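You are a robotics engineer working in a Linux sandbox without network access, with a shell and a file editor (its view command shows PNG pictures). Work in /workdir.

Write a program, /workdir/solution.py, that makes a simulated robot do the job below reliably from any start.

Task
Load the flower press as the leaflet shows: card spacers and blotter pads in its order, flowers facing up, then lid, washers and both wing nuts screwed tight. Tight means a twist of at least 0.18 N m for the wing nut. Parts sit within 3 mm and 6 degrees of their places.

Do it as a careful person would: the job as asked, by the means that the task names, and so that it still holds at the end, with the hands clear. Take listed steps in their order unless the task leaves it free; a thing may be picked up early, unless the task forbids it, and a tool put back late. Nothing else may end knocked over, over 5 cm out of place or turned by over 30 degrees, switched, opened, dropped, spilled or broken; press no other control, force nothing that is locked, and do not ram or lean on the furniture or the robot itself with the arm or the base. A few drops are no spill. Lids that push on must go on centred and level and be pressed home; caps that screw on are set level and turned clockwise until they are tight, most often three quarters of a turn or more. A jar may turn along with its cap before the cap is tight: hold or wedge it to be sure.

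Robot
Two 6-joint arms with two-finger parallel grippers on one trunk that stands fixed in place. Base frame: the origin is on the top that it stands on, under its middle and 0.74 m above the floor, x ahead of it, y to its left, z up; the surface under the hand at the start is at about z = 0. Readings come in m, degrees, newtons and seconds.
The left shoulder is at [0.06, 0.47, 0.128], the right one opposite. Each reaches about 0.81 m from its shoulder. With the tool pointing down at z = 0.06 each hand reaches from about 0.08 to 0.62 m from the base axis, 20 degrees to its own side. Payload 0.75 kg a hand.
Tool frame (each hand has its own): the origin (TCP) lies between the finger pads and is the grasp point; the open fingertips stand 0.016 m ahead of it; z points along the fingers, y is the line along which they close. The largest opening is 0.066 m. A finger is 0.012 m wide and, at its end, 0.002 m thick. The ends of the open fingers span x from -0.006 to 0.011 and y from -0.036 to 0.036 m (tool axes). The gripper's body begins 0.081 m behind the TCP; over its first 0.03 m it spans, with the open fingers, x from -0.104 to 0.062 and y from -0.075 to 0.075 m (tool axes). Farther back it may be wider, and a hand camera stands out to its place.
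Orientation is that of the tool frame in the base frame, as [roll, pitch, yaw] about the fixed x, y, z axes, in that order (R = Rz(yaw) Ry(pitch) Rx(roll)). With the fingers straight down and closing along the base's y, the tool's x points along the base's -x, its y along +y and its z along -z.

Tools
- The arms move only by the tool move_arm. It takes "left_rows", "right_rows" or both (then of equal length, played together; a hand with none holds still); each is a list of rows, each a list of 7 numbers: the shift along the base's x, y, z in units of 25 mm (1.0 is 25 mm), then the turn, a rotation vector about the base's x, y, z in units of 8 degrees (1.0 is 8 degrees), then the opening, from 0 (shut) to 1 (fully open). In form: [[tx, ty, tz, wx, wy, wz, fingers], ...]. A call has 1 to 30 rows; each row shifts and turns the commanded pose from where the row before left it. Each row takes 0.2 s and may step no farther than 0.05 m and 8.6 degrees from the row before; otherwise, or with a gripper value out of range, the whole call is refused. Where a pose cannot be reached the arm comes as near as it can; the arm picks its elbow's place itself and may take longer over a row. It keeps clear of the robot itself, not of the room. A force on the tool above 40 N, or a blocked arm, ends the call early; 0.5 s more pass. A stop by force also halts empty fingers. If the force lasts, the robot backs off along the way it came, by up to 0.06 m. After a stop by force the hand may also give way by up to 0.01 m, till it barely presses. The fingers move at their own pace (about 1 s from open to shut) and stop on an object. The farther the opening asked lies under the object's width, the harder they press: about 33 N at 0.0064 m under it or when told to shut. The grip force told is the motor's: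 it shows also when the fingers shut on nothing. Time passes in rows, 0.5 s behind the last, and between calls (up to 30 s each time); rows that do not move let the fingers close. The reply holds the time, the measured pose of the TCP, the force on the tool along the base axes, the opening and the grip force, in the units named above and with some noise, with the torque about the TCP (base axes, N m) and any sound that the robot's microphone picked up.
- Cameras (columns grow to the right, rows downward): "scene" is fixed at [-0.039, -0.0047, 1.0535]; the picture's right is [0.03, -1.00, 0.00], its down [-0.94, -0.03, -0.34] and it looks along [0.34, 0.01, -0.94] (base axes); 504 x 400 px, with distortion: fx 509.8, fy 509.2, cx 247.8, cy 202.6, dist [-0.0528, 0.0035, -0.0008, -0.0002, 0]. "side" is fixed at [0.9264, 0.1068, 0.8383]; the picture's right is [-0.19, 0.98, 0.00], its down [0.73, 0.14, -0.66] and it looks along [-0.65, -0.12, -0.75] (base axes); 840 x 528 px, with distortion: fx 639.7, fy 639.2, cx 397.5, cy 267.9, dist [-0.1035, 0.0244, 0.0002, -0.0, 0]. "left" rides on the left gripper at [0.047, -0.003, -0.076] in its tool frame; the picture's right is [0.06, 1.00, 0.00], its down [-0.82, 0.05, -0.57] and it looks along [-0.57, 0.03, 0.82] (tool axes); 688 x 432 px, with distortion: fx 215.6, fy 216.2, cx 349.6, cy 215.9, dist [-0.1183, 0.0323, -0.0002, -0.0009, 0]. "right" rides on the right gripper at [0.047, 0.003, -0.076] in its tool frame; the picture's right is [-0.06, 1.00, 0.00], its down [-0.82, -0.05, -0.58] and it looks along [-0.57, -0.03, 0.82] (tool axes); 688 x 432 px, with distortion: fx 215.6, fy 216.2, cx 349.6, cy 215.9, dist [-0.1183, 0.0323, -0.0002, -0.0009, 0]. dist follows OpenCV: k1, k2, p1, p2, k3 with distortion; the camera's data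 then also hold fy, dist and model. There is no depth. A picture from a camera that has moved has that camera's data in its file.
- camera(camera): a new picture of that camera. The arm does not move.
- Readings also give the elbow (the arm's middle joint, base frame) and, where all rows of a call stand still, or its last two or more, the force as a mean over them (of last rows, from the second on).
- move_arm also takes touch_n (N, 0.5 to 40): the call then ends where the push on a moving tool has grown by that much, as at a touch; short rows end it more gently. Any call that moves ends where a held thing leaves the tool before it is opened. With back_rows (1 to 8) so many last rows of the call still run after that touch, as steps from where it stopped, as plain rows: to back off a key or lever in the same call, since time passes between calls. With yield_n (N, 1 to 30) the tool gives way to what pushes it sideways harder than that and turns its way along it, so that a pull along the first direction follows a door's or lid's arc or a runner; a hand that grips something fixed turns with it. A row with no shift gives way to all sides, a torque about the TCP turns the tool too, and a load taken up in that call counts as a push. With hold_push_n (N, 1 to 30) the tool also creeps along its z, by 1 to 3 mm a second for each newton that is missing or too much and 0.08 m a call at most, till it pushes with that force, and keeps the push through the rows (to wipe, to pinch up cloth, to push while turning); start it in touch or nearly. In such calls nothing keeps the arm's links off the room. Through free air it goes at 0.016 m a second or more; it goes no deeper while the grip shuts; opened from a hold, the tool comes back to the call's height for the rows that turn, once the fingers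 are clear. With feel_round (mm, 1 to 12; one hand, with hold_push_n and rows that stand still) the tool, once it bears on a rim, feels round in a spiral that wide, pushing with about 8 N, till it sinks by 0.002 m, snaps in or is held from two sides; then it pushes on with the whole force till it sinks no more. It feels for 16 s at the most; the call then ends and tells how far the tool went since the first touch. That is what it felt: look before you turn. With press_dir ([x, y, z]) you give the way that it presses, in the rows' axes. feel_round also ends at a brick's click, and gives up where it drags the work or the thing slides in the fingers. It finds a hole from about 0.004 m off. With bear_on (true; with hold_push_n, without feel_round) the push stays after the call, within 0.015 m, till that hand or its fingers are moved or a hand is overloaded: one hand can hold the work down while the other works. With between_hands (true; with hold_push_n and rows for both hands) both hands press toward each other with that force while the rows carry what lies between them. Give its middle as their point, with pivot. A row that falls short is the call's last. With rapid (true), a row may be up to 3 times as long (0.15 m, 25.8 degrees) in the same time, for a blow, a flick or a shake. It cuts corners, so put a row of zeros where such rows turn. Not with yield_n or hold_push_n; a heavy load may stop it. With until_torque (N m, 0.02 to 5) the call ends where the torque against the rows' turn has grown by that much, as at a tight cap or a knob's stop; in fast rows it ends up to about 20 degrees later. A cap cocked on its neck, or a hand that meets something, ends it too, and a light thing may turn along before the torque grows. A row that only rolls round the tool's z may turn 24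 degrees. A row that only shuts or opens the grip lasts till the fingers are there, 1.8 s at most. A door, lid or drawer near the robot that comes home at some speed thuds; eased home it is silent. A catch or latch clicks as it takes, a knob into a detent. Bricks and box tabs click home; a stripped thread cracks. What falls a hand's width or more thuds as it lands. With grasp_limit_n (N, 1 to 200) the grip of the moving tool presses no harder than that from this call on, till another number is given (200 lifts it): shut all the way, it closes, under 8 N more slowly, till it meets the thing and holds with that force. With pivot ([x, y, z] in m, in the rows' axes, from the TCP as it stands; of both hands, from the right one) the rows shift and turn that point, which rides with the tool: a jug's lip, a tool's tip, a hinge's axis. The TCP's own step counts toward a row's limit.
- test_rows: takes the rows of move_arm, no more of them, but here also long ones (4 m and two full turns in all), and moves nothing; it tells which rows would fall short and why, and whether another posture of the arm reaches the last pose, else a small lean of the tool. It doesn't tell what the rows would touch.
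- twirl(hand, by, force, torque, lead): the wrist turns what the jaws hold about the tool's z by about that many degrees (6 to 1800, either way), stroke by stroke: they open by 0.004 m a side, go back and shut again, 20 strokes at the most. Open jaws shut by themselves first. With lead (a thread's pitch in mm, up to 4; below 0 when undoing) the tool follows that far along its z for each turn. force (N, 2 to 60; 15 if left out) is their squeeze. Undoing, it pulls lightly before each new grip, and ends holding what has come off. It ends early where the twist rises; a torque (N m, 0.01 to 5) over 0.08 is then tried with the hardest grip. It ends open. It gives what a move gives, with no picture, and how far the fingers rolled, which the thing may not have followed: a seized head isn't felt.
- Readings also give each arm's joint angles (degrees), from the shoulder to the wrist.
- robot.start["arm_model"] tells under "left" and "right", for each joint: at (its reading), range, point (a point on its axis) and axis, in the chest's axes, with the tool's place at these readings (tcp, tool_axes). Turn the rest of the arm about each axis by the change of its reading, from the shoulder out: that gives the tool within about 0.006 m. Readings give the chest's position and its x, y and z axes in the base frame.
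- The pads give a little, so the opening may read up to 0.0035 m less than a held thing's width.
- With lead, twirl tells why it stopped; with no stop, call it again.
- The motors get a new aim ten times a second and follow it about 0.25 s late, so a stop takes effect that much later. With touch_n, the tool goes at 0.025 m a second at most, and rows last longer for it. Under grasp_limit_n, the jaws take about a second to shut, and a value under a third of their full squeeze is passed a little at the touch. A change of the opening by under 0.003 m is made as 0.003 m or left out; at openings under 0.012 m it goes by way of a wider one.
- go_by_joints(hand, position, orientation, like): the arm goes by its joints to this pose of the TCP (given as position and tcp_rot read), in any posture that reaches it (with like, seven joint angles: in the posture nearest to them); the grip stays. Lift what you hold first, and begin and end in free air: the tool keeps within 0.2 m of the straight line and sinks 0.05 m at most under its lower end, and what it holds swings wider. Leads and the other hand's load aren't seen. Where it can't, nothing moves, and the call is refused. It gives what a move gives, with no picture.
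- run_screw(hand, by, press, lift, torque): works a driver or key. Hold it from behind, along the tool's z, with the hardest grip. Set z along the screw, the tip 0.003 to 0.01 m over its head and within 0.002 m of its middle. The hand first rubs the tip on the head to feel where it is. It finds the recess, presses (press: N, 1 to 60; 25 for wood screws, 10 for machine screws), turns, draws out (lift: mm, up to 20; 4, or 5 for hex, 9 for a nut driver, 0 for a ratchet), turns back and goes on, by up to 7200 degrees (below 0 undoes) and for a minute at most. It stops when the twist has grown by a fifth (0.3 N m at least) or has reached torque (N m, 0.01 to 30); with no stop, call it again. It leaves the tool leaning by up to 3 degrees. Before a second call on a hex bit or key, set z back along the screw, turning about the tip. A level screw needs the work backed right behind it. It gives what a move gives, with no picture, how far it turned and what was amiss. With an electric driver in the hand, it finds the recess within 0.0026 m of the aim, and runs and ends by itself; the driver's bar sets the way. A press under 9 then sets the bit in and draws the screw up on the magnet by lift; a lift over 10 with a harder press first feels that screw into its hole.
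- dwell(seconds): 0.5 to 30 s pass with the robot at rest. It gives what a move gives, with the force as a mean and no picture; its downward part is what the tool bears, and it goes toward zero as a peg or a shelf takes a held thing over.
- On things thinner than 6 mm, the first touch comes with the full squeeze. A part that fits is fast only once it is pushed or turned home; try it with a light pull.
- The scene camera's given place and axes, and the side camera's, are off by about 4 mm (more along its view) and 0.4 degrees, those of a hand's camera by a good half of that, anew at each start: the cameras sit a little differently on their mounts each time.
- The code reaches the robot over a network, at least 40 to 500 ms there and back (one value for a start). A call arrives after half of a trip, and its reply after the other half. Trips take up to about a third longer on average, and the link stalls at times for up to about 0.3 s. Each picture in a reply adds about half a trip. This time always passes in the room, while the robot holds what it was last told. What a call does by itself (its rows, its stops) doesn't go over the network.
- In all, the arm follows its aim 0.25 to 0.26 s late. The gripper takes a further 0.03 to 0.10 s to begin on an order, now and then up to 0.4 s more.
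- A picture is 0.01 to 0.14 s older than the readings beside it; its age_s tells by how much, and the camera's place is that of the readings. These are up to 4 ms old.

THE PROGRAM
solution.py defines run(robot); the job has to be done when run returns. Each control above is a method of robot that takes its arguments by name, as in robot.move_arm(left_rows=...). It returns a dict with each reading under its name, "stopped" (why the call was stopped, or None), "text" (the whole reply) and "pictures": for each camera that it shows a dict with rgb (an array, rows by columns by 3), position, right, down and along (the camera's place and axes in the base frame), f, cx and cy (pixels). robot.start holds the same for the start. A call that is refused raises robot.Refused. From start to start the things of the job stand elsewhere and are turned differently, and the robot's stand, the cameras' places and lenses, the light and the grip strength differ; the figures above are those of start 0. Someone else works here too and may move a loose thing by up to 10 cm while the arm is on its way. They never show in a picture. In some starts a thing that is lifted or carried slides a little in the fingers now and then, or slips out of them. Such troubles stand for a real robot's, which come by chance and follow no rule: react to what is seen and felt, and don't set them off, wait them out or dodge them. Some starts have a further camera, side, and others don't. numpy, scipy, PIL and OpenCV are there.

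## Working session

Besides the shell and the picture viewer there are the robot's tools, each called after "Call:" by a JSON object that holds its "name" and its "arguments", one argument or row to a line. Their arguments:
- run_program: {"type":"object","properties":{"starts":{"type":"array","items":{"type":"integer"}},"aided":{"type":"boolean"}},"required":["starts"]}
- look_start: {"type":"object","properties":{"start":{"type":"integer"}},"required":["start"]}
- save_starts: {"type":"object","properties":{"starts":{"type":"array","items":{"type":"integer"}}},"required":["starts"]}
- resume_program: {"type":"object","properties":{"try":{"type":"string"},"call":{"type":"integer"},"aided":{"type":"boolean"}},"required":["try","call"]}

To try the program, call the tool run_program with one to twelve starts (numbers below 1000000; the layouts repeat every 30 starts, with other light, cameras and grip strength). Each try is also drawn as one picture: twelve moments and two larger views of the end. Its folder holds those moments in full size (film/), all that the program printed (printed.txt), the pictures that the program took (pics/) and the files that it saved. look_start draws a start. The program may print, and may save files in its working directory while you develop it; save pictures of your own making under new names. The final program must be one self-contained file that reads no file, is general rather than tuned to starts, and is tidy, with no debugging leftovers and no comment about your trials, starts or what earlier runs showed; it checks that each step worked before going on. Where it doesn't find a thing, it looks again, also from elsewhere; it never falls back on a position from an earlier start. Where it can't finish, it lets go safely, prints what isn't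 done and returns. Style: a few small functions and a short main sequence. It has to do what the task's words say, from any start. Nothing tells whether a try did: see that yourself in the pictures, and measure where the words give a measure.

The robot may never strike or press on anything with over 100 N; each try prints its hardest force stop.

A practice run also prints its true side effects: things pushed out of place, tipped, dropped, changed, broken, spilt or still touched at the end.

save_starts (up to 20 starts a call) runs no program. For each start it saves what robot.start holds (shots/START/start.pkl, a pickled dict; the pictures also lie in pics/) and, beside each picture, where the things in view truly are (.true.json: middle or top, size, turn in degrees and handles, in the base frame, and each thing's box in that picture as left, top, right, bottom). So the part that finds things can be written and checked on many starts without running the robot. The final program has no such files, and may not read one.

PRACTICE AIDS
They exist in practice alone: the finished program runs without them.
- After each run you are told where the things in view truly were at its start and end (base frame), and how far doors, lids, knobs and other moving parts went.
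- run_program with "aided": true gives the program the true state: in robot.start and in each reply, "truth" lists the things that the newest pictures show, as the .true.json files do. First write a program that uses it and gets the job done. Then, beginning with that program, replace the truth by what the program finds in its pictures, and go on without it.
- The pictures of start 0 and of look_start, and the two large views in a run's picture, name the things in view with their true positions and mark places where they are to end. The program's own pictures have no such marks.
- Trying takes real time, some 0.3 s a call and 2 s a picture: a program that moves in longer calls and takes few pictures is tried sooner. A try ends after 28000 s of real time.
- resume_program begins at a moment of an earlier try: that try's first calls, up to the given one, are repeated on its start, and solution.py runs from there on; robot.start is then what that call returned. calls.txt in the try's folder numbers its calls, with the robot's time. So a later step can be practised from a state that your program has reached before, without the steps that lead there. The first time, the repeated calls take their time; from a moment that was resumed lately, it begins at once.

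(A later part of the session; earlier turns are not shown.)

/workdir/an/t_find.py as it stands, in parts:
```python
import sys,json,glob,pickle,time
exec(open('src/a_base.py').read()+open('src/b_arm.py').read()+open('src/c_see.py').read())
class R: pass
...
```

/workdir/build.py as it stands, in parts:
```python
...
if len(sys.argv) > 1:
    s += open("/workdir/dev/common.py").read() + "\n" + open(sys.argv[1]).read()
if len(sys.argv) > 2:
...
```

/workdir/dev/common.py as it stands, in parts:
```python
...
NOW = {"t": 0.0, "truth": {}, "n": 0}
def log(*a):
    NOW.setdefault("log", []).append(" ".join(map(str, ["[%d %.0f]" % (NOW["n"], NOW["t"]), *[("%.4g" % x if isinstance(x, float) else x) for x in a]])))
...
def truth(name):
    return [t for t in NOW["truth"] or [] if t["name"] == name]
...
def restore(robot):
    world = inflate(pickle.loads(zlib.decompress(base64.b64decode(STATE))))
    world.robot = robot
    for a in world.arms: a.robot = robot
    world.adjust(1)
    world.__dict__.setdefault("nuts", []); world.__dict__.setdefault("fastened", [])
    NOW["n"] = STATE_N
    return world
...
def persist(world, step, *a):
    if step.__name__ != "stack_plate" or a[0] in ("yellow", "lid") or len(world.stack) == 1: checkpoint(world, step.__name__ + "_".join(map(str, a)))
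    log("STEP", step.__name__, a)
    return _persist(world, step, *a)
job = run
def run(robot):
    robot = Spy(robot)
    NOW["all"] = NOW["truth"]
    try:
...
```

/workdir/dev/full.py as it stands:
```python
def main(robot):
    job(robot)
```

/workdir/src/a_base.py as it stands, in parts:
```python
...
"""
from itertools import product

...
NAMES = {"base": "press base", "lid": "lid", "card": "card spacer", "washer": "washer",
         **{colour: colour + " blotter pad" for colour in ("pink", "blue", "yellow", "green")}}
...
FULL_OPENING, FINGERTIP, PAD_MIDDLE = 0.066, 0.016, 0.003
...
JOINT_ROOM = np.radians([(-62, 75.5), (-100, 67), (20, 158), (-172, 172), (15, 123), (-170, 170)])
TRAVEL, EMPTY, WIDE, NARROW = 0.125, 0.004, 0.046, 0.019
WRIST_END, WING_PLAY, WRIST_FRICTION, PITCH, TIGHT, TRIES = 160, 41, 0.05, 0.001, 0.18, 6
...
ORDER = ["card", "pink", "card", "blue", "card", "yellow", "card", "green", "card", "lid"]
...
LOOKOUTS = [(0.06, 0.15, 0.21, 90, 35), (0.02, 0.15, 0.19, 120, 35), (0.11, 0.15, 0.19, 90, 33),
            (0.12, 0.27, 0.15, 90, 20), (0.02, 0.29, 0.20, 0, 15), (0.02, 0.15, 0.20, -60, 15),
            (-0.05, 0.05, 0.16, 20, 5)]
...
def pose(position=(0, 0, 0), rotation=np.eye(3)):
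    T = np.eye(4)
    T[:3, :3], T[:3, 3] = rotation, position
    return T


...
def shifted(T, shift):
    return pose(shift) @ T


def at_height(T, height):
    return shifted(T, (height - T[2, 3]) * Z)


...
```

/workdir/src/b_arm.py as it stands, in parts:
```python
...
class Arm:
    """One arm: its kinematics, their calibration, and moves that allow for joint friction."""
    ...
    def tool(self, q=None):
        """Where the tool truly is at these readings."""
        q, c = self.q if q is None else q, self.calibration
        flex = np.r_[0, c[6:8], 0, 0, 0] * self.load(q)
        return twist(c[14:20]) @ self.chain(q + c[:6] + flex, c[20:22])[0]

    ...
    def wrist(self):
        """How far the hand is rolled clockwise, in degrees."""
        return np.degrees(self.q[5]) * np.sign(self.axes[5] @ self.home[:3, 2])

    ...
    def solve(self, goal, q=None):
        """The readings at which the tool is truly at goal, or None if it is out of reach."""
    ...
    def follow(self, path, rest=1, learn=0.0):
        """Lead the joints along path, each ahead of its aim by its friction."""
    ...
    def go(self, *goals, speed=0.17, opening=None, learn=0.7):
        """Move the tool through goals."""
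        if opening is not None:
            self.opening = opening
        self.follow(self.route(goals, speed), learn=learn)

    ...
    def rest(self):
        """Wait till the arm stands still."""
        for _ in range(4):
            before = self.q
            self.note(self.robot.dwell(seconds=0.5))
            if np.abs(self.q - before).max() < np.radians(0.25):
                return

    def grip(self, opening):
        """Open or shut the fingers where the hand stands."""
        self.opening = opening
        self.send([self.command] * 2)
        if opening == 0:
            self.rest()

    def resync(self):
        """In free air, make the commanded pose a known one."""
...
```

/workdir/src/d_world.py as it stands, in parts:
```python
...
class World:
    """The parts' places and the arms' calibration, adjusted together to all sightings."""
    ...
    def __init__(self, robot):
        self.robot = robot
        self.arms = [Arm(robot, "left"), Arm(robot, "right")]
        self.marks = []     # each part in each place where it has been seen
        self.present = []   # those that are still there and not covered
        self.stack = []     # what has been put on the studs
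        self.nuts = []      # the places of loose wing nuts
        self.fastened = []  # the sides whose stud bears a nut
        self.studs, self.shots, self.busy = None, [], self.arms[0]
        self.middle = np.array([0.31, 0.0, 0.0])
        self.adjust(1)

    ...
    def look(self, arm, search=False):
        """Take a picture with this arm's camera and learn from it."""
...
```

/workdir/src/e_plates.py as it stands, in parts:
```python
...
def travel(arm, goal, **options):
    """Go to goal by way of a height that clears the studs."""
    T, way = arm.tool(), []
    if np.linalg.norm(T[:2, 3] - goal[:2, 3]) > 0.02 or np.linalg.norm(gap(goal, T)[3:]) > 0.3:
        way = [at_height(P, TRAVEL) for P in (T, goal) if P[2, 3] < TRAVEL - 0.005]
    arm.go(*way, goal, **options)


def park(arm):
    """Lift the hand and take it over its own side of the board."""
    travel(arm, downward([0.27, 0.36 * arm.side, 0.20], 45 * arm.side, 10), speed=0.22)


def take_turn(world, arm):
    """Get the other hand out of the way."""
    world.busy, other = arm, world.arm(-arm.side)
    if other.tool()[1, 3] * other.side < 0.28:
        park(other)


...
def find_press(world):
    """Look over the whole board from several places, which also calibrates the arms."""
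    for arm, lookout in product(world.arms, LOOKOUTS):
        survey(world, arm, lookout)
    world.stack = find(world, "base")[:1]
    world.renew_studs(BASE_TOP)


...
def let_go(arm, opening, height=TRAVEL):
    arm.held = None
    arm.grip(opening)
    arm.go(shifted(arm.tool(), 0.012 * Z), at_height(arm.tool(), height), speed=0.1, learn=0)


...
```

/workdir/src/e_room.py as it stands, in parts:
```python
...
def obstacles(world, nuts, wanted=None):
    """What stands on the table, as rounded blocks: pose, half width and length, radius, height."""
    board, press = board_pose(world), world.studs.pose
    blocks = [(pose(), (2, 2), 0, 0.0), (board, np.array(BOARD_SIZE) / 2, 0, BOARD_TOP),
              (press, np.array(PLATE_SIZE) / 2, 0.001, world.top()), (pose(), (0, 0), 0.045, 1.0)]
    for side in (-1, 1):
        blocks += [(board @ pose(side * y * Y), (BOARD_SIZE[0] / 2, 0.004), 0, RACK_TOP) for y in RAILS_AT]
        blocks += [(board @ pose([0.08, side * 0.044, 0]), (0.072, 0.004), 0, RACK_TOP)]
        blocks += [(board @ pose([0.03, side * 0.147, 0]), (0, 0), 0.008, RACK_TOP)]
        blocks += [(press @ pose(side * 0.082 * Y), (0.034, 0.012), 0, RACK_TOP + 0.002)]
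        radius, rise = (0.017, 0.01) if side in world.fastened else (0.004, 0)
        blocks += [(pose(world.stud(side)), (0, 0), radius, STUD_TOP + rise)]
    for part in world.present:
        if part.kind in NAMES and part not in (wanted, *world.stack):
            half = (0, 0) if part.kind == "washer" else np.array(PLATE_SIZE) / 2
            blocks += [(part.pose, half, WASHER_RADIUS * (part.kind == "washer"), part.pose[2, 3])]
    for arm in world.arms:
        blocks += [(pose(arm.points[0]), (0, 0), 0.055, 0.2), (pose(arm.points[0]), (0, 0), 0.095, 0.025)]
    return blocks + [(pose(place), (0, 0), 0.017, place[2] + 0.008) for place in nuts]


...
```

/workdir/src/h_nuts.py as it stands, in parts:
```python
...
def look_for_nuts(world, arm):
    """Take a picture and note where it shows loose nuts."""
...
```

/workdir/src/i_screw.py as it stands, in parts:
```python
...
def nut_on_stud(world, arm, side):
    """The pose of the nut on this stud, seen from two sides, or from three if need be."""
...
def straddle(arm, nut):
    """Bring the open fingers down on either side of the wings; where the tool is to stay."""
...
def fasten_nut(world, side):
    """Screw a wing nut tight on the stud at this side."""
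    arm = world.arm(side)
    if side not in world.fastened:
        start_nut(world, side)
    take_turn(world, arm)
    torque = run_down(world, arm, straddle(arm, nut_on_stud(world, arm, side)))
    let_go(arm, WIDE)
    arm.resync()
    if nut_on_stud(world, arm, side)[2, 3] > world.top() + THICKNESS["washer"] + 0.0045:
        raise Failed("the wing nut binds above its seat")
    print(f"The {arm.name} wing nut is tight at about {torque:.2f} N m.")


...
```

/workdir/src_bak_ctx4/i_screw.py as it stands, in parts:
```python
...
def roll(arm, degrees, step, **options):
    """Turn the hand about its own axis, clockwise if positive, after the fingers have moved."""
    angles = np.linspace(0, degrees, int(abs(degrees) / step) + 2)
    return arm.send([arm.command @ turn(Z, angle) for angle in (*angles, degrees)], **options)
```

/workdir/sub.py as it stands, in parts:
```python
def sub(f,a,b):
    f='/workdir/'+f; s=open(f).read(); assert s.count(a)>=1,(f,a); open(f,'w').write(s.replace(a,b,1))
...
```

```bash
cd /workdir; cat > src/z_main.py <<'E'


# ---------------------------------------------------------------- the job

def back_off(world, arm):
    """After a setback: put back what the hand holds, open and lift it, and look round."""
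    held, arm.held = arm.held, None
    arm.rest()
    if held and arm.width > EMPTY:
        travel(arm, shifted(held.origin, 0.003 * Z), speed=0.1, learn=0)
    if arm.width > EMPTY:
        arm.grip(np.clip(arm.width + 0.012, 0.036, FULL_OPENING))
    arm.follow([np.clip(arm.q, JOINT_ROOM[:, 0] + 0.02, JOINT_ROOM[:, 1] - 0.02)])
    for height in (0.16, 0.14, TRAVEL):
        if arm.solve(at_height(arm.tool(), height), arm.q) is not None:
            arm.go(at_height(arm.tool(), height), speed=0.1, learn=0)
            break
    arm.resync()
    arm.grip(FULL_OPENING)
    if "washer" in to_be_fitted(world):
        world.look(arm, search=True)
    else:
        look_for_nuts(world, arm)


def persist(world, step, *arguments):
    """Do a step of the job, anew after each setback."""
    for attempt in range(TRIES):
        try:
            if attempt:
                back_off(world, world.busy)
            return step(world, *arguments)
        except (Failed, world.robot.Refused) as trouble:
            log("SETBACK", step.__name__, arguments, trouble)
            reason = trouble
    raise reason


def to_be_fitted(world):
    parts = [NAMES[kind] for kind in (*ORDER, "washer", "washer")]
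    return parts[len(world.stack[1:]):] + ["wing nut"] * (2 - len(world.tightened))


def load_press(world):
    persist(world, find_press)
    for kind in ORDER:
        persist(world, stack_plate, kind)
    for side in (world.busy.side, -world.busy.side):
        persist(world, stack_washer, side)
    for side in persist(world, nut_order):
        persist(world, fasten_nut, side)


def run(robot):
    world = World(robot)
    try:
        load_press(world)
        print("The press is loaded and screwed tight.")
    except (Failed, robot.Refused) as trouble:
        print(f"Not finished, as {trouble}. Not fitted or not tight: {', '.join(to_be_fitted(world))}.")
        with suppress(Failed, robot.Refused):
            back_off(world, world.busy)
    for arm in world.arms:
        with suppress(Failed, robot.Refused):
            park(arm)
E
python3 - <<'E'
from sub import *
sub('src/a_base.py','from itertools import product','from contextlib import suppress\nfrom itertools import product')
sub('src/d_world.py','''        self.studs, self.shots''','''        self.tightened = []  # those whose nut is tight
        self.studs, self.shots''')
sub('src/i_screw.py','''    print(f"The {arm.name} wing''','''    world.tightened.append(side)
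    print(f"The {arm.name} wing''')
sub('src/e_plates.py','''    for arm, lookout in product(world.arms, LOOKOUTS):''','''    for arm in world.arms:
        arm.resync()
    for arm, lookout in product(world.arms, LOOKOUTS):''')
sub('dev/common.py','world.__dict__.setdefault("nuts", []);','world.__dict__.setdefault("tightened", []); world.__dict__.setdefault("nuts", []);')
sub('dev/common.py','''    log("STEP", step.__name__, a)
''','''    log("STEP", step.__name__, a)
    NOW["world"] = world
    if world.stack and NOW["truth"]:
        b = truth("press base")
        if b: log("studs-base", (world.studs.pose[:2, 3] - b[0]["centre"][:2]) * 1e3, len(world.present), "cal", max(np.abs(x.calibration / Arm.SIGMA).max() for x in world.arms))
''')
open('/workdir/dev/full2.py','w').write('''def main(robot):
    job(robot)
    world = NOW["world"]
    if len(world.tightened) == 2:
        side = world.tightened[0]
        arm = world.arm(side)
        take_turn(world, arm)
        straddle(arm, nut_on_stud(world, arm, side))
        arm.roll(20, 10, NARROW)
        out = []
        for _ in range(16):
            arm.roll(3, 2, NARROW)
            out.append((round(arm.wrist()), round(float(arm.torque[2]), 2)))
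            if arm.torque[2] > 0.33: break
        log("RECHECK", out)
        arm.roll(-20, 10, WIDE)
        let_go(arm, WIDE)
        nut_on_stud(world, arm, side)
        park(arm)
''')
E
python3 build.py dev/full2.py; python3 an/survey.py q runs/020_start8 runs/020_start17
```

```text
runs/020_start8 13 ba5 bl5 ca5 ca5 ca6 ca6 ca6 gr5 li5 pi6 wa5 wa6 ye5
runs/020_start17 13 ba1 bl1 ca1 ca1 ca2 ca2 ca2 gr1 li1 pi2 wa1 wa1 ye1
```

Call:
{"name": "run_program", "arguments": {
  "starts": [3,4,5,6,8,9,14,17,21,27,10,11],
  "aided": true
}}

```text
start 3: the program ran to its end; ended at 1221 s after 666 calls; force stops 0; side effects: none; picture: runs/021_start3/film.png
truly, at the start (base frame, m): card spacer middle [0.342, 0.235, 0.022], turned -90.0 degrees; blotter pad middle [0.419, -0.345, 0.022], turned -90.0 degrees; card spacer middle [0.265, -0.345, 0.022], turned -90.0 degrees; blotter pad middle [0.265, 0.235, 0.022], turned -90.0 degrees; card spacer middle [0.496, 0.235, 0.022], turned -90.0 degrees; blotter pad middle [0.42, -0.055, 0.022], turned -90.0 degrees; card spacer middle [0.342, -0.345, 0.022], turned -90.0 degrees; blotter pad middle [0.419, 0.235, 0.022], turned -90.0 degrees; card spacer middle [0.496, -0.345, 0.022], turned -90.0 degrees; press lid middle [0.498, -0.055, 0.025], turned -90.0 degrees; nylon washer middle [0.41, 0.092, 0.022], turned -90.0 degrees; nylon washer middle [0.41, -0.202, 0.022], turned -90.0 degrees; wing nut middle [0.253, 0.055, 0.017], turned -61.0 degrees; wing nut middle [0.204, 0.055, 0.006], turned 87.0 degrees; press base middle [0.33, -0.055, 0.049], turned -90.0 degrees; flower press board middle [0.38, -0.055, 0.01], turned -90.0 degrees
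truly, at the end (base frame, m): card spacer middle [0.331, -0.055, 0.06], turned -91.0 degrees; blotter pad middle [0.329, -0.054, 0.032], turned -91.0 degrees; card spacer middle [0.329, -0.055, 0.052], turned -91.0 degrees; blotter pad middle [0.33, -0.055, 0.04], turned -91.0 degrees; card spacer middle [0.331, -0.055, 0.044], turned -91.0 degrees; blotter pad middle [0.329, -0.055, 0.048], turned -91.0 degrees; card spacer middle [0.331, -0.054, 0.036], turned -91.0 degrees; blotter pad middle [0.331, -0.055, 0.056], turned -91.0 degrees; card spacer middle [0.33, -0.055, 0.028], turned -91.0 degrees; press lid middle [0.331, -0.054, 0.067], turned -91.0 degrees; nylon washer middle [0.33, 0.015, 0.074], turned -86.0 degrees; nylon washer middle [0.33, -0.125, 0.074], turned -90.0 degrees; wing nut middle [0.331, 0.016, 0.085], turned 124.0 degrees; wing nut middle [0.329, -0.124, 0.085], turned 50.0 degrees; press base middle [0.33, -0.054, 0.049], turned -91.0 degrees; flower press board middle [0.38, -0.055, 0.01], turned -90.0 degrees
The right wing nut is tight at about 0.33 N m.
The left wing nut is tight at about 0.29 N m.
The press is loaded and screwed tight.

start 4: the program ran to its end; ended at 1313 s after 706 calls; force stops 0; side effects: none; picture: runs/021_start4/film.png
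truly, at the start (base frame, m): card spacer middle [0.342, 0.235, 0.022], turned -90.0 degrees; blotter pad middle [0.419, -0.345, 0.022], turned -90.0 degrees; card spacer middle [0.265, -0.345, 0.022], turned -90.0 degrees; blotter pad middle [0.265, 0.235, 0.022], turned -90.0 degrees; card spacer middle [0.496, 0.235, 0.022], turned -90.0 degrees; blotter pad middle [0.42, -0.055, 0.022], turned -90.0 degrees; card spacer middle [0.342, -0.345, 0.022], turned -90.0 degrees; blotter pad middle [0.419, 0.235, 0.022], turned -90.0 degrees; card spacer middle [0.496, -0.345, 0.022], turned -90.0 degrees; press lid middle [0.498, -0.055, 0.025], turned -90.0 degrees; nylon washer middle [0.41, 0.092, 0.022], turned -90.0 degrees; nylon washer middle [0.41, -0.202, 0.022], turned -90.0 degrees; wing nut middle [0.333, -0.217, 0.017], turned -170.0 degrees; wing nut middle [0.201, -0.011, 0.006], turned 42.0 degrees; press base middle [0.33, -0.055, 0.049], turned -90.0 degrees; flower press board middle [0.38, -0.055, 0.01], turned -90.0 degrees
truly, at the end (base frame, m): card spacer middle [0.329, -0.054, 0.06], turned -90.0 degrees; blotter pad middle [0.33, -0.054, 0.032], turned -91.0 degrees; card spacer middle [0.33, -0.055, 0.028], turned -91.0 degrees; blotter pad middle [0.33, -0.054, 0.04], turned -91.0 degrees; card spacer middle [0.33, -0.053, 0.044], turned -91.0 degrees; blotter pad middle [0.329, -0.054, 0.048], turned -91.0 degrees; card spacer middle [0.329, -0.054, 0.036], turned -91.0 degrees; blotter pad middle [0.33, -0.054, 0.056], turned -90.0 degrees; card spacer middle [0.329, -0.054, 0.052], turned -90.0 degrees; press lid middle [0.33, -0.053, 0.067], turned -91.0 degrees; nylon washer middle [0.331, 0.016, 0.074], turned -72.0 degrees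; nylon washer middle [0.33, -0.124, 0.074], turned -101.0 degrees; wing nut middle [0.329, -0.124, 0.085], turned -126.0 degrees; wing nut middle [0.331, 0.016, 0.085], turned 133.0 degrees; press base middle [0.33, -0.054, 0.049], turned -91.0 degrees; flower press board middle [0.38, -0.055, 0.01], turned -90.0 degrees
The left wing nut is tight at about 0.29 N m.
The right wing nut is tight at about 0.34 N m.
The press is loaded and screwed tight.

start 5: the program ran to its end; ended at 1401 s after 744 calls; force stops 0; side effects: none; picture: runs/021_start5/film.png
truly, at the start (base frame, m): card spacer middle [0.342, 0.235, 0.022], turned -90.0 degrees; blotter pad middle [0.419, -0.345, 0.022], turned -90.0 degrees; card spacer middle [0.265, -0.345, 0.022], turned -90.0 degrees; blotter pad middle [0.265, 0.235, 0.022], turned -90.0 degrees; card spacer middle [0.496, 0.235, 0.022], turned -90.0 degrees; blotter pad middle [0.42, -0.055, 0.022], turned -90.0 degrees; card spacer middle [0.342, -0.345, 0.022], turned -90.0 degrees; blotter pad middle [0.419, 0.235, 0.022], turned -90.0 degrees; card spacer middle [0.496, -0.345, 0.022], turned -90.0 degrees; press lid middle [0.498, -0.055, 0.025], turned -90.0 degrees; nylon washer middle [0.41, 0.092, 0.022], turned -90.0 degrees; nylon washer middle [0.41, -0.202, 0.022], turned -90.0 degrees; wing nut middle [0.259, -0.044, 0.017], turned 111.0 degrees; wing nut middle [0.213, -0.213, 0.008], turned 14.0 degrees; press base middle [0.33, -0.055, 0.049], turned -90.0 degrees; flower press board middle [0.38, -0.055, 0.01], turned -90.0 degrees
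truly, at the end (base frame, m): card spacer middle [0.329, -0.056, 0.06], turned -90.0 degrees; blotter pad middle [0.33, -0.054, 0.032], turned -90.0 degrees; card spacer middle [0.33, -0.054, 0.052], turned -90.0 degrees; blotter pad middle [0.331, -0.054, 0.04], turned -91.0 degrees; card spacer middle [0.331, -0.055, 0.044], turned -90.0 degrees; blotter pad middle [0.329, -0.054, 0.048], turned -90.0 degrees; card spacer middle [0.33, -0.056, 0.036], turned -91.0 degrees; blotter pad middle [0.329, -0.054, 0.056], turned -90.0 degrees; card spacer middle [0.33, -0.055, 0.028], turned -90.0 degrees; press lid middle [0.33, -0.054, 0.067], turned -90.0 degrees; nylon washer middle [0.33, 0.015, 0.074], turned -91.0 degrees; nylon washer middle [0.329, -0.124, 0.074], turned -92.0 degrees; wing nut middle [0.331, 0.015, 0.085], turned 121.0 degrees; wing nut middle [0.329, -0.125, 0.085], turned -125.0 degrees; press base middle [0.33, -0.055, 0.049], turned -91.0 degrees; flower press board middle [0.38, -0.055, 0.01], turned -90.0 degrees
The left wing nut is tight at about 0.35 N m.
The right wing nut is tight at about 0.30 N m.
The press is loaded and screwed tight.

start 6: the program ran to its end; ended at 694 s after 494 calls; force stops 0; side effects: none; picture: runs/021_start6/film.png
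truly, at the start (base frame, m): card spacer middle [0.342, 0.235, 0.022], turned -90.0 degrees; blotter pad middle [0.419, -0.345, 0.022], turned -90.0 degrees; card spacer middle [0.265, -0.345, 0.022], turned -90.0 degrees; blotter pad middle [0.265, 0.235, 0.022], turned -90.0 degrees; card spacer middle [0.496, 0.235, 0.022], turned -90.0 degrees; blotter pad middle [0.42, -0.055, 0.022], turned -90.0 degrees; card spacer middle [0.342, -0.345, 0.022], turned -90.0 degrees; blotter pad middle [0.419, 0.235, 0.022], turned -90.0 degrees; card spacer middle [0.496, -0.345, 0.022], turned -90.0 degrees; press lid middle [0.498, -0.055, 0.025], turned -90.0 degrees; nylon washer middle [0.41, 0.092, 0.022], turned -90.0 degrees; nylon washer middle [0.41, -0.202, 0.022], turned -90.0 degrees; wing nut middle [0.26, -0.161, 0.017], turned 80.0 degrees; wing nut middle [0.215, -0.061, 0.005], turned 90.0 degrees; press base middle [0.33, -0.055, 0.049], turned -90.0 degrees; flower press board middle [0.38, -0.055, 0.01], turned -90.0 degrees
truly, at the end (base frame, m): card spacer middle [0.332, -0.056, 0.044], turned -90.0 degrees; blotter pad middle [0.332, -0.054, 0.032], turned -90.0 degrees; card spacer middle [0.332, -0.054, 0.051], turned -90.0 degrees; blotter pad middle [0.331, -0.056, 0.04], turned -90.0 degrees; card spacer middle [0.33, -0.055, 0.059], turned -90.0 degrees; blotter pad middle [0.331, -0.054, 0.047], turned -90.0 degrees; card spacer middle [0.329, -0.054, 0.036], turned -90.0 degrees; blotter pad middle [0.33, -0.055, 0.055], turned -90.0 degrees; card spacer middle [0.33, -0.055, 0.028], turned -90.0 degrees; press lid middle [0.332, -0.054, 0.066], turned -90.0 degrees; nylon washer middle [0.331, 0.015, 0.073], turned -90.0 degrees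; nylon washer middle [0.331, -0.125, 0.073], turned -91.0 degrees; wing nut middle [0.26, -0.161, 0.017], turned 80.0 degrees; wing nut middle [0.215, -0.061, 0.005], turned 90.0 degrees; press base middle [0.331, -0.055, 0.049], turned -90.0 degrees; flower press board middle [0.38, -0.055, 0.01], turned -90.0 degrees
Not finished, as there is no room to grasp a wing nut. Not fitted or not tight: wing nut, wing nut.

start 8: the program ran to its end; ended at 275 s after 168 calls; force stops 0; side effects: none; picture: runs/021_start8/film.png
truly, at the start (base frame, m): card spacer middle [0.342, 0.235, 0.022], turned -90.0 degrees; blotter pad middle [0.419, -0.345, 0.022], turned -90.0 degrees; card spacer middle [0.265, -0.345, 0.022], turned -90.0 degrees; blotter pad middle [0.265, 0.235, 0.022], turned -90.0 degrees; card spacer middle [0.496, 0.235, 0.022], turned -90.0 degrees; blotter pad middle [0.42, -0.055, 0.022], turned -90.0 degrees; card spacer middle [0.342, -0.345, 0.022], turned -90.0 degrees; blotter pad middle [0.419, 0.235, 0.022], turned -90.0 degrees; card spacer middle [0.496, -0.345, 0.022], turned -90.0 degrees; press lid middle [0.498, -0.055, 0.025], turned -90.0 degrees; nylon washer middle [0.41, 0.092, 0.022], turned -90.0 degrees; nylon washer middle [0.41, -0.202, 0.022], turned -90.0 degrees; wing nut middle [0.235, 0.01, 0.017], turned 112.0 degrees; wing nut middle [0.202, -0.327, 0.006], turned -63.0 degrees; press base middle [0.33, -0.055, 0.049], turned -90.0 degrees; flower press board middle [0.38, -0.055, 0.01], turned -90.0 degrees
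truly, at the end (base frame, m): card spacer middle [0.342, 0.235, 0.022], turned -90.0 degrees; blotter pad middle [0.419, -0.345, 0.022], turned -90.0 degrees; card spacer middle [0.267, -0.345, 0.022], turned -90.0 degrees; blotter pad middle [0.265, 0.235, 0.022], turned -90.0 degrees; card spacer middle [0.496, 0.235, 0.022], turned -90.0 degrees; blotter pad middle [0.42, -0.055, 0.022], turned -90.0 degrees; card spacer middle [0.343, -0.344, 0.022], turned -90.0 degrees; blotter pad middle [0.419, 0.235, 0.022], turned -90.0 degrees; card spacer middle [0.496, -0.344, 0.022], turned -90.0 degrees; press lid middle [0.498, -0.055, 0.025], turned -90.0 degrees; nylon washer middle [0.41, 0.092, 0.022], turned -90.0 degrees; nylon washer middle [0.41, -0.202, 0.022], turned -90.0 degrees; wing nut middle [0.235, 0.01, 0.017], turned 112.0 degrees; wing nut middle [0.203, -0.328, 0.006], turned -63.0 degrees; press base middle [0.33, -0.055, 0.049], turned -90.0 degrees; flower press board middle [0.38, -0.055, 0.01], turned -90.0 degrees
Not finished, as the right hand has lost its hold. Not fitted or not tight: card spacer, pink blotter pad, card spacer, blue blotter pad, card spacer, yellow blotter pad, card spacer, green blotter pad, card spacer, lid, washer, washer, wing nut, wing nut.

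start 9: the program ran to its end; ended at 1585 s after 697 calls; force stops 0; side effects: none; picture: runs/021_start9/film.png
truly, at the start (base frame, m): card spacer middle [0.342, 0.235, 0.022], turned -90.0 degrees; blotter pad middle [0.419, -0.345, 0.022], turned -90.0 degrees; card spacer middle [0.265, -0.345, 0.022], turned -90.0 degrees; blotter pad middle [0.265, 0.235, 0.022], turned -90.0 degrees; card spacer middle [0.496, 0.235, 0.022], turned -90.0 degrees; blotter pad middle [0.42, -0.055, 0.022], turned -90.0 degrees; card spacer middle [0.342, -0.345, 0.022], turned -90.0 degrees; blotter pad middle [0.419, 0.235, 0.022], turned -90.0 degrees; card spacer middle [0.496, -0.345, 0.022], turned -90.0 degrees; press lid middle [0.498, -0.055, 0.025], turned -90.0 degrees; nylon washer middle [0.41, 0.092, 0.022], turned -90.0 degrees; nylon washer middle [0.41, -0.202, 0.022], turned -90.0 degrees; wing nut middle [0.208, -0.121, 0.007], turned 145.0 degrees; wing nut middle [0.261, -0.156, 0.017], turned 140.0 degrees; press base middle [0.33, -0.055, 0.049], turned -90.0 degrees; flower press board middle [0.38, -0.055, 0.01], turned -90.0 degrees
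truly, at the end (base frame, m): card spacer middle [0.331, -0.055, 0.044], turned -90.0 degrees; blotter pad middle [0.331, -0.055, 0.032], turned -91.0 degrees; card spacer middle [0.329, -0.055, 0.052], turned -91.0 degrees; blotter pad middle [0.331, -0.054, 0.04], turned -90.0 degrees; card spacer middle [0.33, -0.056, 0.06], turned -91.0 degrees; blotter pad middle [0.331, -0.055, 0.048], turned -91.0 degrees; card spacer middle [0.33, -0.053, 0.036], turned -90.0 degrees; blotter pad middle [0.33, -0.055, 0.056], turned -91.0 degrees; card spacer middle [0.33, -0.054, 0.028], turned -90.0 degrees; press lid middle [0.33, -0.055, 0.067], turned -91.0 degrees; nylon washer middle [0.33, 0.015, 0.074], turned -85.0 degrees; nylon washer middle [0.329, -0.124, 0.074], turned -96.0 degrees; wing nut middle [0.329, -0.125, 0.085], turned -108.0 degrees; wing nut middle [0.331, 0.015, 0.085], turned 141.0 degrees; press base middle [0.33, -0.055, 0.049], turned -91.0 degrees; flower press board middle [0.38, -0.055, 0.01], turned -90.0 degrees
The left wing nut is tight at about 0.32 N m.
The right wing nut is tight at about 0.33 N m.
The press is loaded and screwed tight.

start 14: the program ran to its end; ended at 1317 s after 712 calls; force stops 0; side effects: none; picture: runs/021_start14/film.png
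truly, at the start (base frame, m): card spacer middle [0.292, 0.335, 0.022], turned -90.0 degrees; blotter pad middle [0.369, -0.245, 0.022], turned -90.0 degrees; card spacer middle [0.215, -0.245, 0.022], turned -90.0 degrees; blotter pad middle [0.215, 0.335, 0.022], turned -90.0 degrees; card spacer middle [0.446, 0.335, 0.022], turned -90.0 degrees; blotter pad middle [0.37, 0.045, 0.022], turned -90.0 degrees; card spacer middle [0.292, -0.245, 0.022], turned -90.0 degrees; blotter pad middle [0.369, 0.335, 0.022], turned -90.0 degrees; card spacer middle [0.446, -0.245, 0.022], turned -90.0 degrees; press lid middle [0.448, 0.045, 0.025], turned -90.0 degrees; nylon washer middle [0.36, 0.192, 0.022], turned -90.0 degrees; nylon washer middle [0.36, -0.102, 0.022], turned -90.0 degrees; wing nut middle [0.217, -0.033, 0.017], turned -66.0 degrees; wing nut middle [0.278, 0.164, 0.017], turned 77.0 degrees; press base middle [0.28, 0.045, 0.049], turned -90.0 degrees; flower press board middle [0.33, 0.045, 0.01], turned -90.0 degrees
truly, at the end (base frame, m): card spacer middle [0.28, 0.046, 0.044], turned -90.0 degrees; blotter pad middle [0.281, 0.047, 0.032], turned -91.0 degrees; card spacer middle [0.28, 0.047, 0.06], turned -91.0 degrees; blotter pad middle [0.281, 0.046, 0.04], turned -91.0 degrees; card spacer middle [0.28, 0.044, 0.052], turned -91.0 degrees; blotter pad middle [0.281, 0.046, 0.048], turned -91.0 degrees; card spacer middle [0.281, 0.045, 0.036], turned -91.0 degrees; blotter pad middle [0.28, 0.044, 0.056], turned -91.0 degrees; card spacer middle [0.28, 0.047, 0.028], turned -91.0 degrees; press lid middle [0.28, 0.045, 0.067], turned -91.0 degrees; nylon washer middle [0.281, 0.115, 0.074], turned -90.0 degrees; nylon washer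 middle [0.279, -0.024, 0.074], turned -90.0 degrees; wing nut middle [0.279, -0.025, 0.085], turned -107.0 degrees; wing nut middle [0.281, 0.115, 0.085], turned -45.0 degrees; press base middle [0.28, 0.045, 0.049], turned -91.0 degrees; flower press board middle [0.33, 0.045, 0.01], turned -90.0 degrees
The right wing nut is tight at about 0.33 N m.
The left wing nut is tight at about 0.30 N m.
The press is loaded and screwed tight.

start 17: the program ran to its end; ended at 1468 s after 823 calls; force stops 0; side effects: none; picture: runs/021_start17/film.png
truly, at the start (base frame, m): card spacer middle [0.292, 0.235, 0.022], turned -90.0 degrees; blotter pad middle [0.369, -0.345, 0.022], turned -90.0 degrees; card spacer middle [0.215, -0.345, 0.022], turned -90.0 degrees; blotter pad middle [0.215, 0.235, 0.022], turned -90.0 degrees; card spacer middle [0.446, 0.235, 0.022], turned -90.0 degrees; blotter pad middle [0.37, -0.055, 0.022], turned -90.0 degrees; card spacer middle [0.292, -0.345, 0.022], turned -90.0 degrees; blotter pad middle [0.369, 0.235, 0.022], turned -90.0 degrees; card spacer middle [0.446, -0.345, 0.022], turned -90.0 degrees; press lid middle [0.448, -0.055, 0.025], turned -90.0 degrees; nylon washer middle [0.36, 0.092, 0.022], turned -90.0 degrees; nylon washer middle [0.36, -0.202, 0.022], turned -90.0 degrees; wing nut middle [0.147, 0.051, 0.006], turned -172.0 degrees; wing nut middle [0.133, -0.228, 0.006], turned -138.0 degrees; press base middle [0.28, -0.055, 0.049], turned -90.0 degrees; flower press board middle [0.33, -0.055, 0.01], turned -90.0 degrees
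truly, at the end (base frame, m): card spacer middle [0.28, -0.055, 0.06], turned -91.0 degrees; blotter pad middle [0.281, -0.055, 0.032], turned -91.0 degrees; card spacer middle [0.281, -0.054, 0.052], turned -91.0 degrees; blotter pad middle [0.28, -0.055, 0.04], turned -90.0 degrees; card spacer middle [0.281, -0.054, 0.044], turned -91.0 degrees; blotter pad middle [0.281, -0.054, 0.048], turned -91.0 degrees; card spacer middle [0.28, -0.053, 0.036], turned -91.0 degrees; blotter pad middle [0.281, -0.056, 0.056], turned -91.0 degrees; card spacer middle [0.281, -0.054, 0.028], turned -91.0 degrees; press lid middle [0.28, -0.054, 0.067], turned -91.0 degrees; nylon washer middle [0.281, 0.016, 0.074], turned -94.0 degrees; nylon washer middle [0.279, -0.125, 0.074], turned -91.0 degrees; wing nut middle [0.281, 0.016, 0.085], turned 117.0 degrees; wing nut middle [0.279, -0.124, 0.085], turned -117.0 degrees; press base middle [0.28, -0.054, 0.049], turned -91.0 degrees; flower press board middle [0.33, -0.055, 0.01], turned -90.0 degrees
The left wing nut is tight at about 0.30 N m.
The right wing nut is tight at about 0.28 N m.
The press is loaded and screwed tight.

start 21: the program ran to its end; ended at 1513 s after 765 calls; force stops 0; side effects: none; picture: runs/021_start21/film.png
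truly, at the start (base frame, m): card spacer middle [0.342, 0.285, 0.022], turned -90.0 degrees; blotter pad middle [0.419, -0.295, 0.022], turned -90.0 degrees; card spacer middle [0.265, -0.295, 0.022], turned -90.0 degrees; blotter pad middle [0.265, 0.285, 0.022], turned -90.0 degrees; card spacer middle [0.496, 0.285, 0.022], turned -90.0 degrees; blotter pad middle [0.42, -0.005, 0.022], turned -90.0 degrees; card spacer middle [0.342, -0.295, 0.022], turned -90.0 degrees; blotter pad middle [0.419, 0.285, 0.022], turned -90.0 degrees; card spacer middle [0.496, -0.295, 0.022], turned -90.0 degrees; press lid middle [0.498, -0.005, 0.025], turned -90.0 degrees; nylon washer middle [0.41, 0.142, 0.022], turned -90.0 degrees; nylon washer middle [0.41, -0.152, 0.022], turned -90.0 degrees; wing nut middle [0.218, 0.053, 0.009], turned 153.0 degrees; wing nut middle [0.29, 0.165, 0.017], turned 76.0 degrees; press base middle [0.33, -0.005, 0.049], turned -90.0 degrees; flower press board middle [0.38, -0.005, 0.01], turned -90.0 degrees
truly, at the end (base frame, m): card spacer middle [0.33, -0.005, 0.044], turned -90.0 degrees; blotter pad middle [0.331, -0.004, 0.032], turned -90.0 degrees; card spacer middle [0.329, -0.003, 0.052], turned -90.0 degrees; blotter pad middle [0.33, -0.004, 0.04], turned -90.0 degrees; card spacer middle [0.331, -0.004, 0.06], turned -91.0 degrees; blotter pad middle [0.331, -0.004, 0.048], turned -90.0 degrees; card spacer middle [0.331, -0.004, 0.036], turned -90.0 degrees; blotter pad middle [0.331, -0.004, 0.056], turned -91.0 degrees; card spacer middle [0.329, -0.004, 0.028], turned -90.0 degrees; press lid middle [0.331, -0.004, 0.067], turned -90.0 degrees; nylon washer middle [0.33, 0.065, 0.074], turned -90.0 degrees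; nylon washer middle [0.33, -0.074, 0.074], turned -91.0 degrees; wing nut middle [0.331, 0.066, 0.085], turned -38.0 degrees; wing nut middle [0.33, -0.074, 0.085], turned 74.0 degrees; press base middle [0.33, -0.004, 0.049], turned -90.0 degrees; flower press board middle [0.38, -0.005, 0.01], turned -90.0 degrees
The right wing nut is tight at about 0.34 N m.
The left wing nut is tight at about 0.33 N m.
The press is loaded and screwed tight.

start 27: the program ran to its end; ended at 1438 s after 664 calls; force stops 0; side effects: none; picture: runs/021_start27/film.png
truly, at the start (base frame, m): card spacer middle [0.292, 0.285, 0.022], turned -90.0 degrees; blotter pad middle [0.369, -0.295, 0.022], turned -90.0 degrees; card spacer middle [0.215, -0.295, 0.022], turned -90.0 degrees; blotter pad middle [0.215, 0.285, 0.022], turned -90.0 degrees; card spacer middle [0.446, 0.285, 0.022], turned -90.0 degrees; blotter pad middle [0.37, -0.005, 0.022], turned -90.0 degrees; card spacer middle [0.292, -0.295, 0.022], turned -90.0 degrees; blotter pad middle [0.369, 0.285, 0.022], turned -90.0 degrees; card spacer middle [0.446, -0.295, 0.022], turned -90.0 degrees; press lid middle [0.448, -0.005, 0.025], turned -90.0 degrees; nylon washer middle [0.36, 0.142, 0.022], turned -90.0 degrees; nylon washer middle [0.36, -0.152, 0.022], turned -90.0 degrees; wing nut middle [0.15, 0.293, 0.006], turned 130.0 degrees; wing nut middle [0.152, -0.26, 0.006], turned 108.0 degrees; press base middle [0.28, -0.005, 0.049], turned -90.0 degrees; flower press board middle [0.33, -0.005, 0.01], turned -90.0 degrees
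truly, at the end (base frame, m): card spacer middle [0.281, -0.004, 0.06], turned -90.0 degrees; blotter pad middle [0.281, -0.004, 0.032], turned -90.0 degrees; card spacer middle [0.279, -0.005, 0.028], turned -91.0 degrees; blotter pad middle [0.28, -0.005, 0.04], turned -90.0 degrees; card spacer middle [0.28, -0.005, 0.044], turned -90.0 degrees; blotter pad middle [0.281, -0.004, 0.048], turned -90.0 degrees; card spacer middle [0.281, -0.004, 0.036], turned -90.0 degrees; blotter pad middle [0.281, -0.005, 0.056], turned -91.0 degrees; card spacer middle [0.281, -0.005, 0.052], turned -91.0 degrees; press lid middle [0.28, -0.004, 0.067], turned -91.0 degrees; nylon washer middle [0.28, 0.066, 0.074], turned -89.0 degrees; nylon washer middle [0.279, -0.074, 0.074], turned -92.0 degrees; wing nut middle [0.281, 0.066, 0.085], turned 124.0 degrees; wing nut middle [0.279, -0.074, 0.085], turned -108.0 degrees; press base middle [0.28, -0.004, 0.049], turned -91.0 degrees; flower press board middle [0.33, -0.005, 0.01], turned -90.0 degrees
The right wing nut is tight at about 0.31 N m.
The left wing nut is tight at about 0.33 N m.
The press is loaded and screwed tight.

start 10: the program ran to its end; ended at 1460 s after 716 calls; force stops 0; side effects: none; picture: runs/021_start10/film.png
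truly, at the start (base frame, m): card spacer middle [0.342, 0.235, 0.022], turned -90.0 degrees; blotter pad middle [0.419, -0.345, 0.022], turned -90.0 degrees; card spacer middle [0.265, -0.345, 0.022], turned -90.0 degrees; blotter pad middle [0.265, 0.235, 0.022], turned -90.0 degrees; card spacer middle [0.496, 0.235, 0.022], turned -90.0 degrees; blotter pad middle [0.42, -0.055, 0.022], turned -90.0 degrees; card spacer middle [0.342, -0.345, 0.022], turned -90.0 degrees; blotter pad middle [0.419, 0.235, 0.022], turned -90.0 degrees; card spacer middle [0.496, -0.345, 0.022], turned -90.0 degrees; press lid middle [0.498, -0.055, 0.025], turned -90.0 degrees; nylon washer middle [0.41, 0.092, 0.022], turned -90.0 degrees; nylon washer middle [0.41, -0.202, 0.022], turned -90.0 degrees; wing nut middle [0.232, -0.132, 0.017], turned 51.0 degrees; wing nut middle [0.2, -0.4, 0.006], turned 130.0 degrees; press base middle [0.33, -0.055, 0.049], turned -90.0 degrees; flower press board middle [0.38, -0.055, 0.01], turned -90.0 degrees
truly, at the end (base frame, m): card spacer middle [0.33, -0.055, 0.044], turned -91.0 degrees; blotter pad middle [0.33, -0.055, 0.032], turned -91.0 degrees; card spacer middle [0.33, -0.054, 0.052], turned -90.0 degrees; blotter pad middle [0.33, -0.055, 0.04], turned -91.0 degrees; card spacer middle [0.33, -0.054, 0.06], turned -90.0 degrees; blotter pad middle [0.331, -0.055, 0.048], turned -91.0 degrees; card spacer middle [0.329, -0.053, 0.036], turned -91.0 degrees; blotter pad middle [0.33, -0.054, 0.056], turned -90.0 degrees; card spacer middle [0.33, -0.054, 0.028], turned -91.0 degrees; press lid middle [0.33, -0.054, 0.067], turned -90.0 degrees; nylon washer middle [0.33, 0.016, 0.074], turned -90.0 degrees; nylon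 washer middle [0.329, -0.124, 0.074], turned -92.0 degrees; wing nut middle [0.331, 0.016, 0.085], turned 124.0 degrees; wing nut middle [0.33, -0.124, 0.085], turned -110.0 degrees; press base middle [0.33, -0.054, 0.049], turned -91.0 degrees; flower press board middle [0.38, -0.055, 0.01], turned -90.0 degrees
The left wing nut is tight at about 0.32 N m.
The right wing nut is tight at about 0.33 N m.
The press is loaded and screwed tight.

start 11: the program ran to its end; ended at 1316 s after 664 calls; force stops 0; side effects: none; picture: runs/021_start11/film.png
truly, at the start (base frame, m): card spacer middle [0.342, 0.285, 0.022], turned -90.0 degrees; blotter pad middle [0.419, -0.295, 0.022], turned -90.0 degrees; card spacer middle [0.265, -0.295, 0.022], turned -90.0 degrees; blotter pad middle [0.265, 0.285, 0.022], turned -90.0 degrees; card spacer middle [0.496, 0.285, 0.022], turned -90.0 degrees; blotter pad middle [0.42, -0.005, 0.022], turned -90.0 degrees; card spacer middle [0.342, -0.295, 0.022], turned -90.0 degrees; blotter pad middle [0.419, 0.285, 0.022], turned -90.0 degrees; card spacer middle [0.496, -0.295, 0.022], turned -90.0 degrees; press lid middle [0.498, -0.005, 0.025], turned -90.0 degrees; nylon washer middle [0.41, 0.142, 0.022], turned -90.0 degrees; nylon washer middle [0.41, -0.152, 0.022], turned -90.0 degrees; wing nut middle [0.184, -0.053, 0.006], turned 176.0 degrees; wing nut middle [0.176, 0.067, 0.006], turned 157.0 degrees; press base middle [0.33, -0.005, 0.049], turned -90.0 degrees; flower press board middle [0.38, -0.005, 0.01], turned -90.0 degrees
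truly, at the end (base frame, m): card spacer middle [0.331, -0.005, 0.06], turned -90.0 degrees; blotter pad middle [0.33, -0.005, 0.032], turned -91.0 degrees; card spacer middle [0.33, -0.005, 0.036], turned -91.0 degrees; blotter pad middle [0.331, -0.006, 0.04], turned -90.0 degrees; card spacer middle [0.331, -0.005, 0.044], turned -90.0 degrees; blotter pad middle [0.33, -0.005, 0.048], turned -91.0 degrees; card spacer middle [0.331, -0.004, 0.028], turned -91.0 degrees; blotter pad middle [0.329, -0.006, 0.056], turned -91.0 degrees; card spacer middle [0.33, -0.004, 0.052], turned -90.0 degrees; press lid middle [0.33, -0.004, 0.067], turned -91.0 degrees; nylon washer middle [0.33, 0.066, 0.074], turned -92.0 degrees; nylon washer middle [0.33, -0.075, 0.074], turned -93.0 degrees; wing nut middle [0.329, -0.074, 0.085], turned -111.0 degrees; wing nut middle [0.331, 0.066, 0.085], turned 139.0 degrees; press base middle [0.33, -0.004, 0.049], turned -91.0 degrees; flower press board middle [0.38, -0.005, 0.01], turned -90.0 degrees
The right wing nut is tight at about 0.34 N m.
The left wing nut is tight at about 0.31 N m.
The press is loaded and screwed tight.
```

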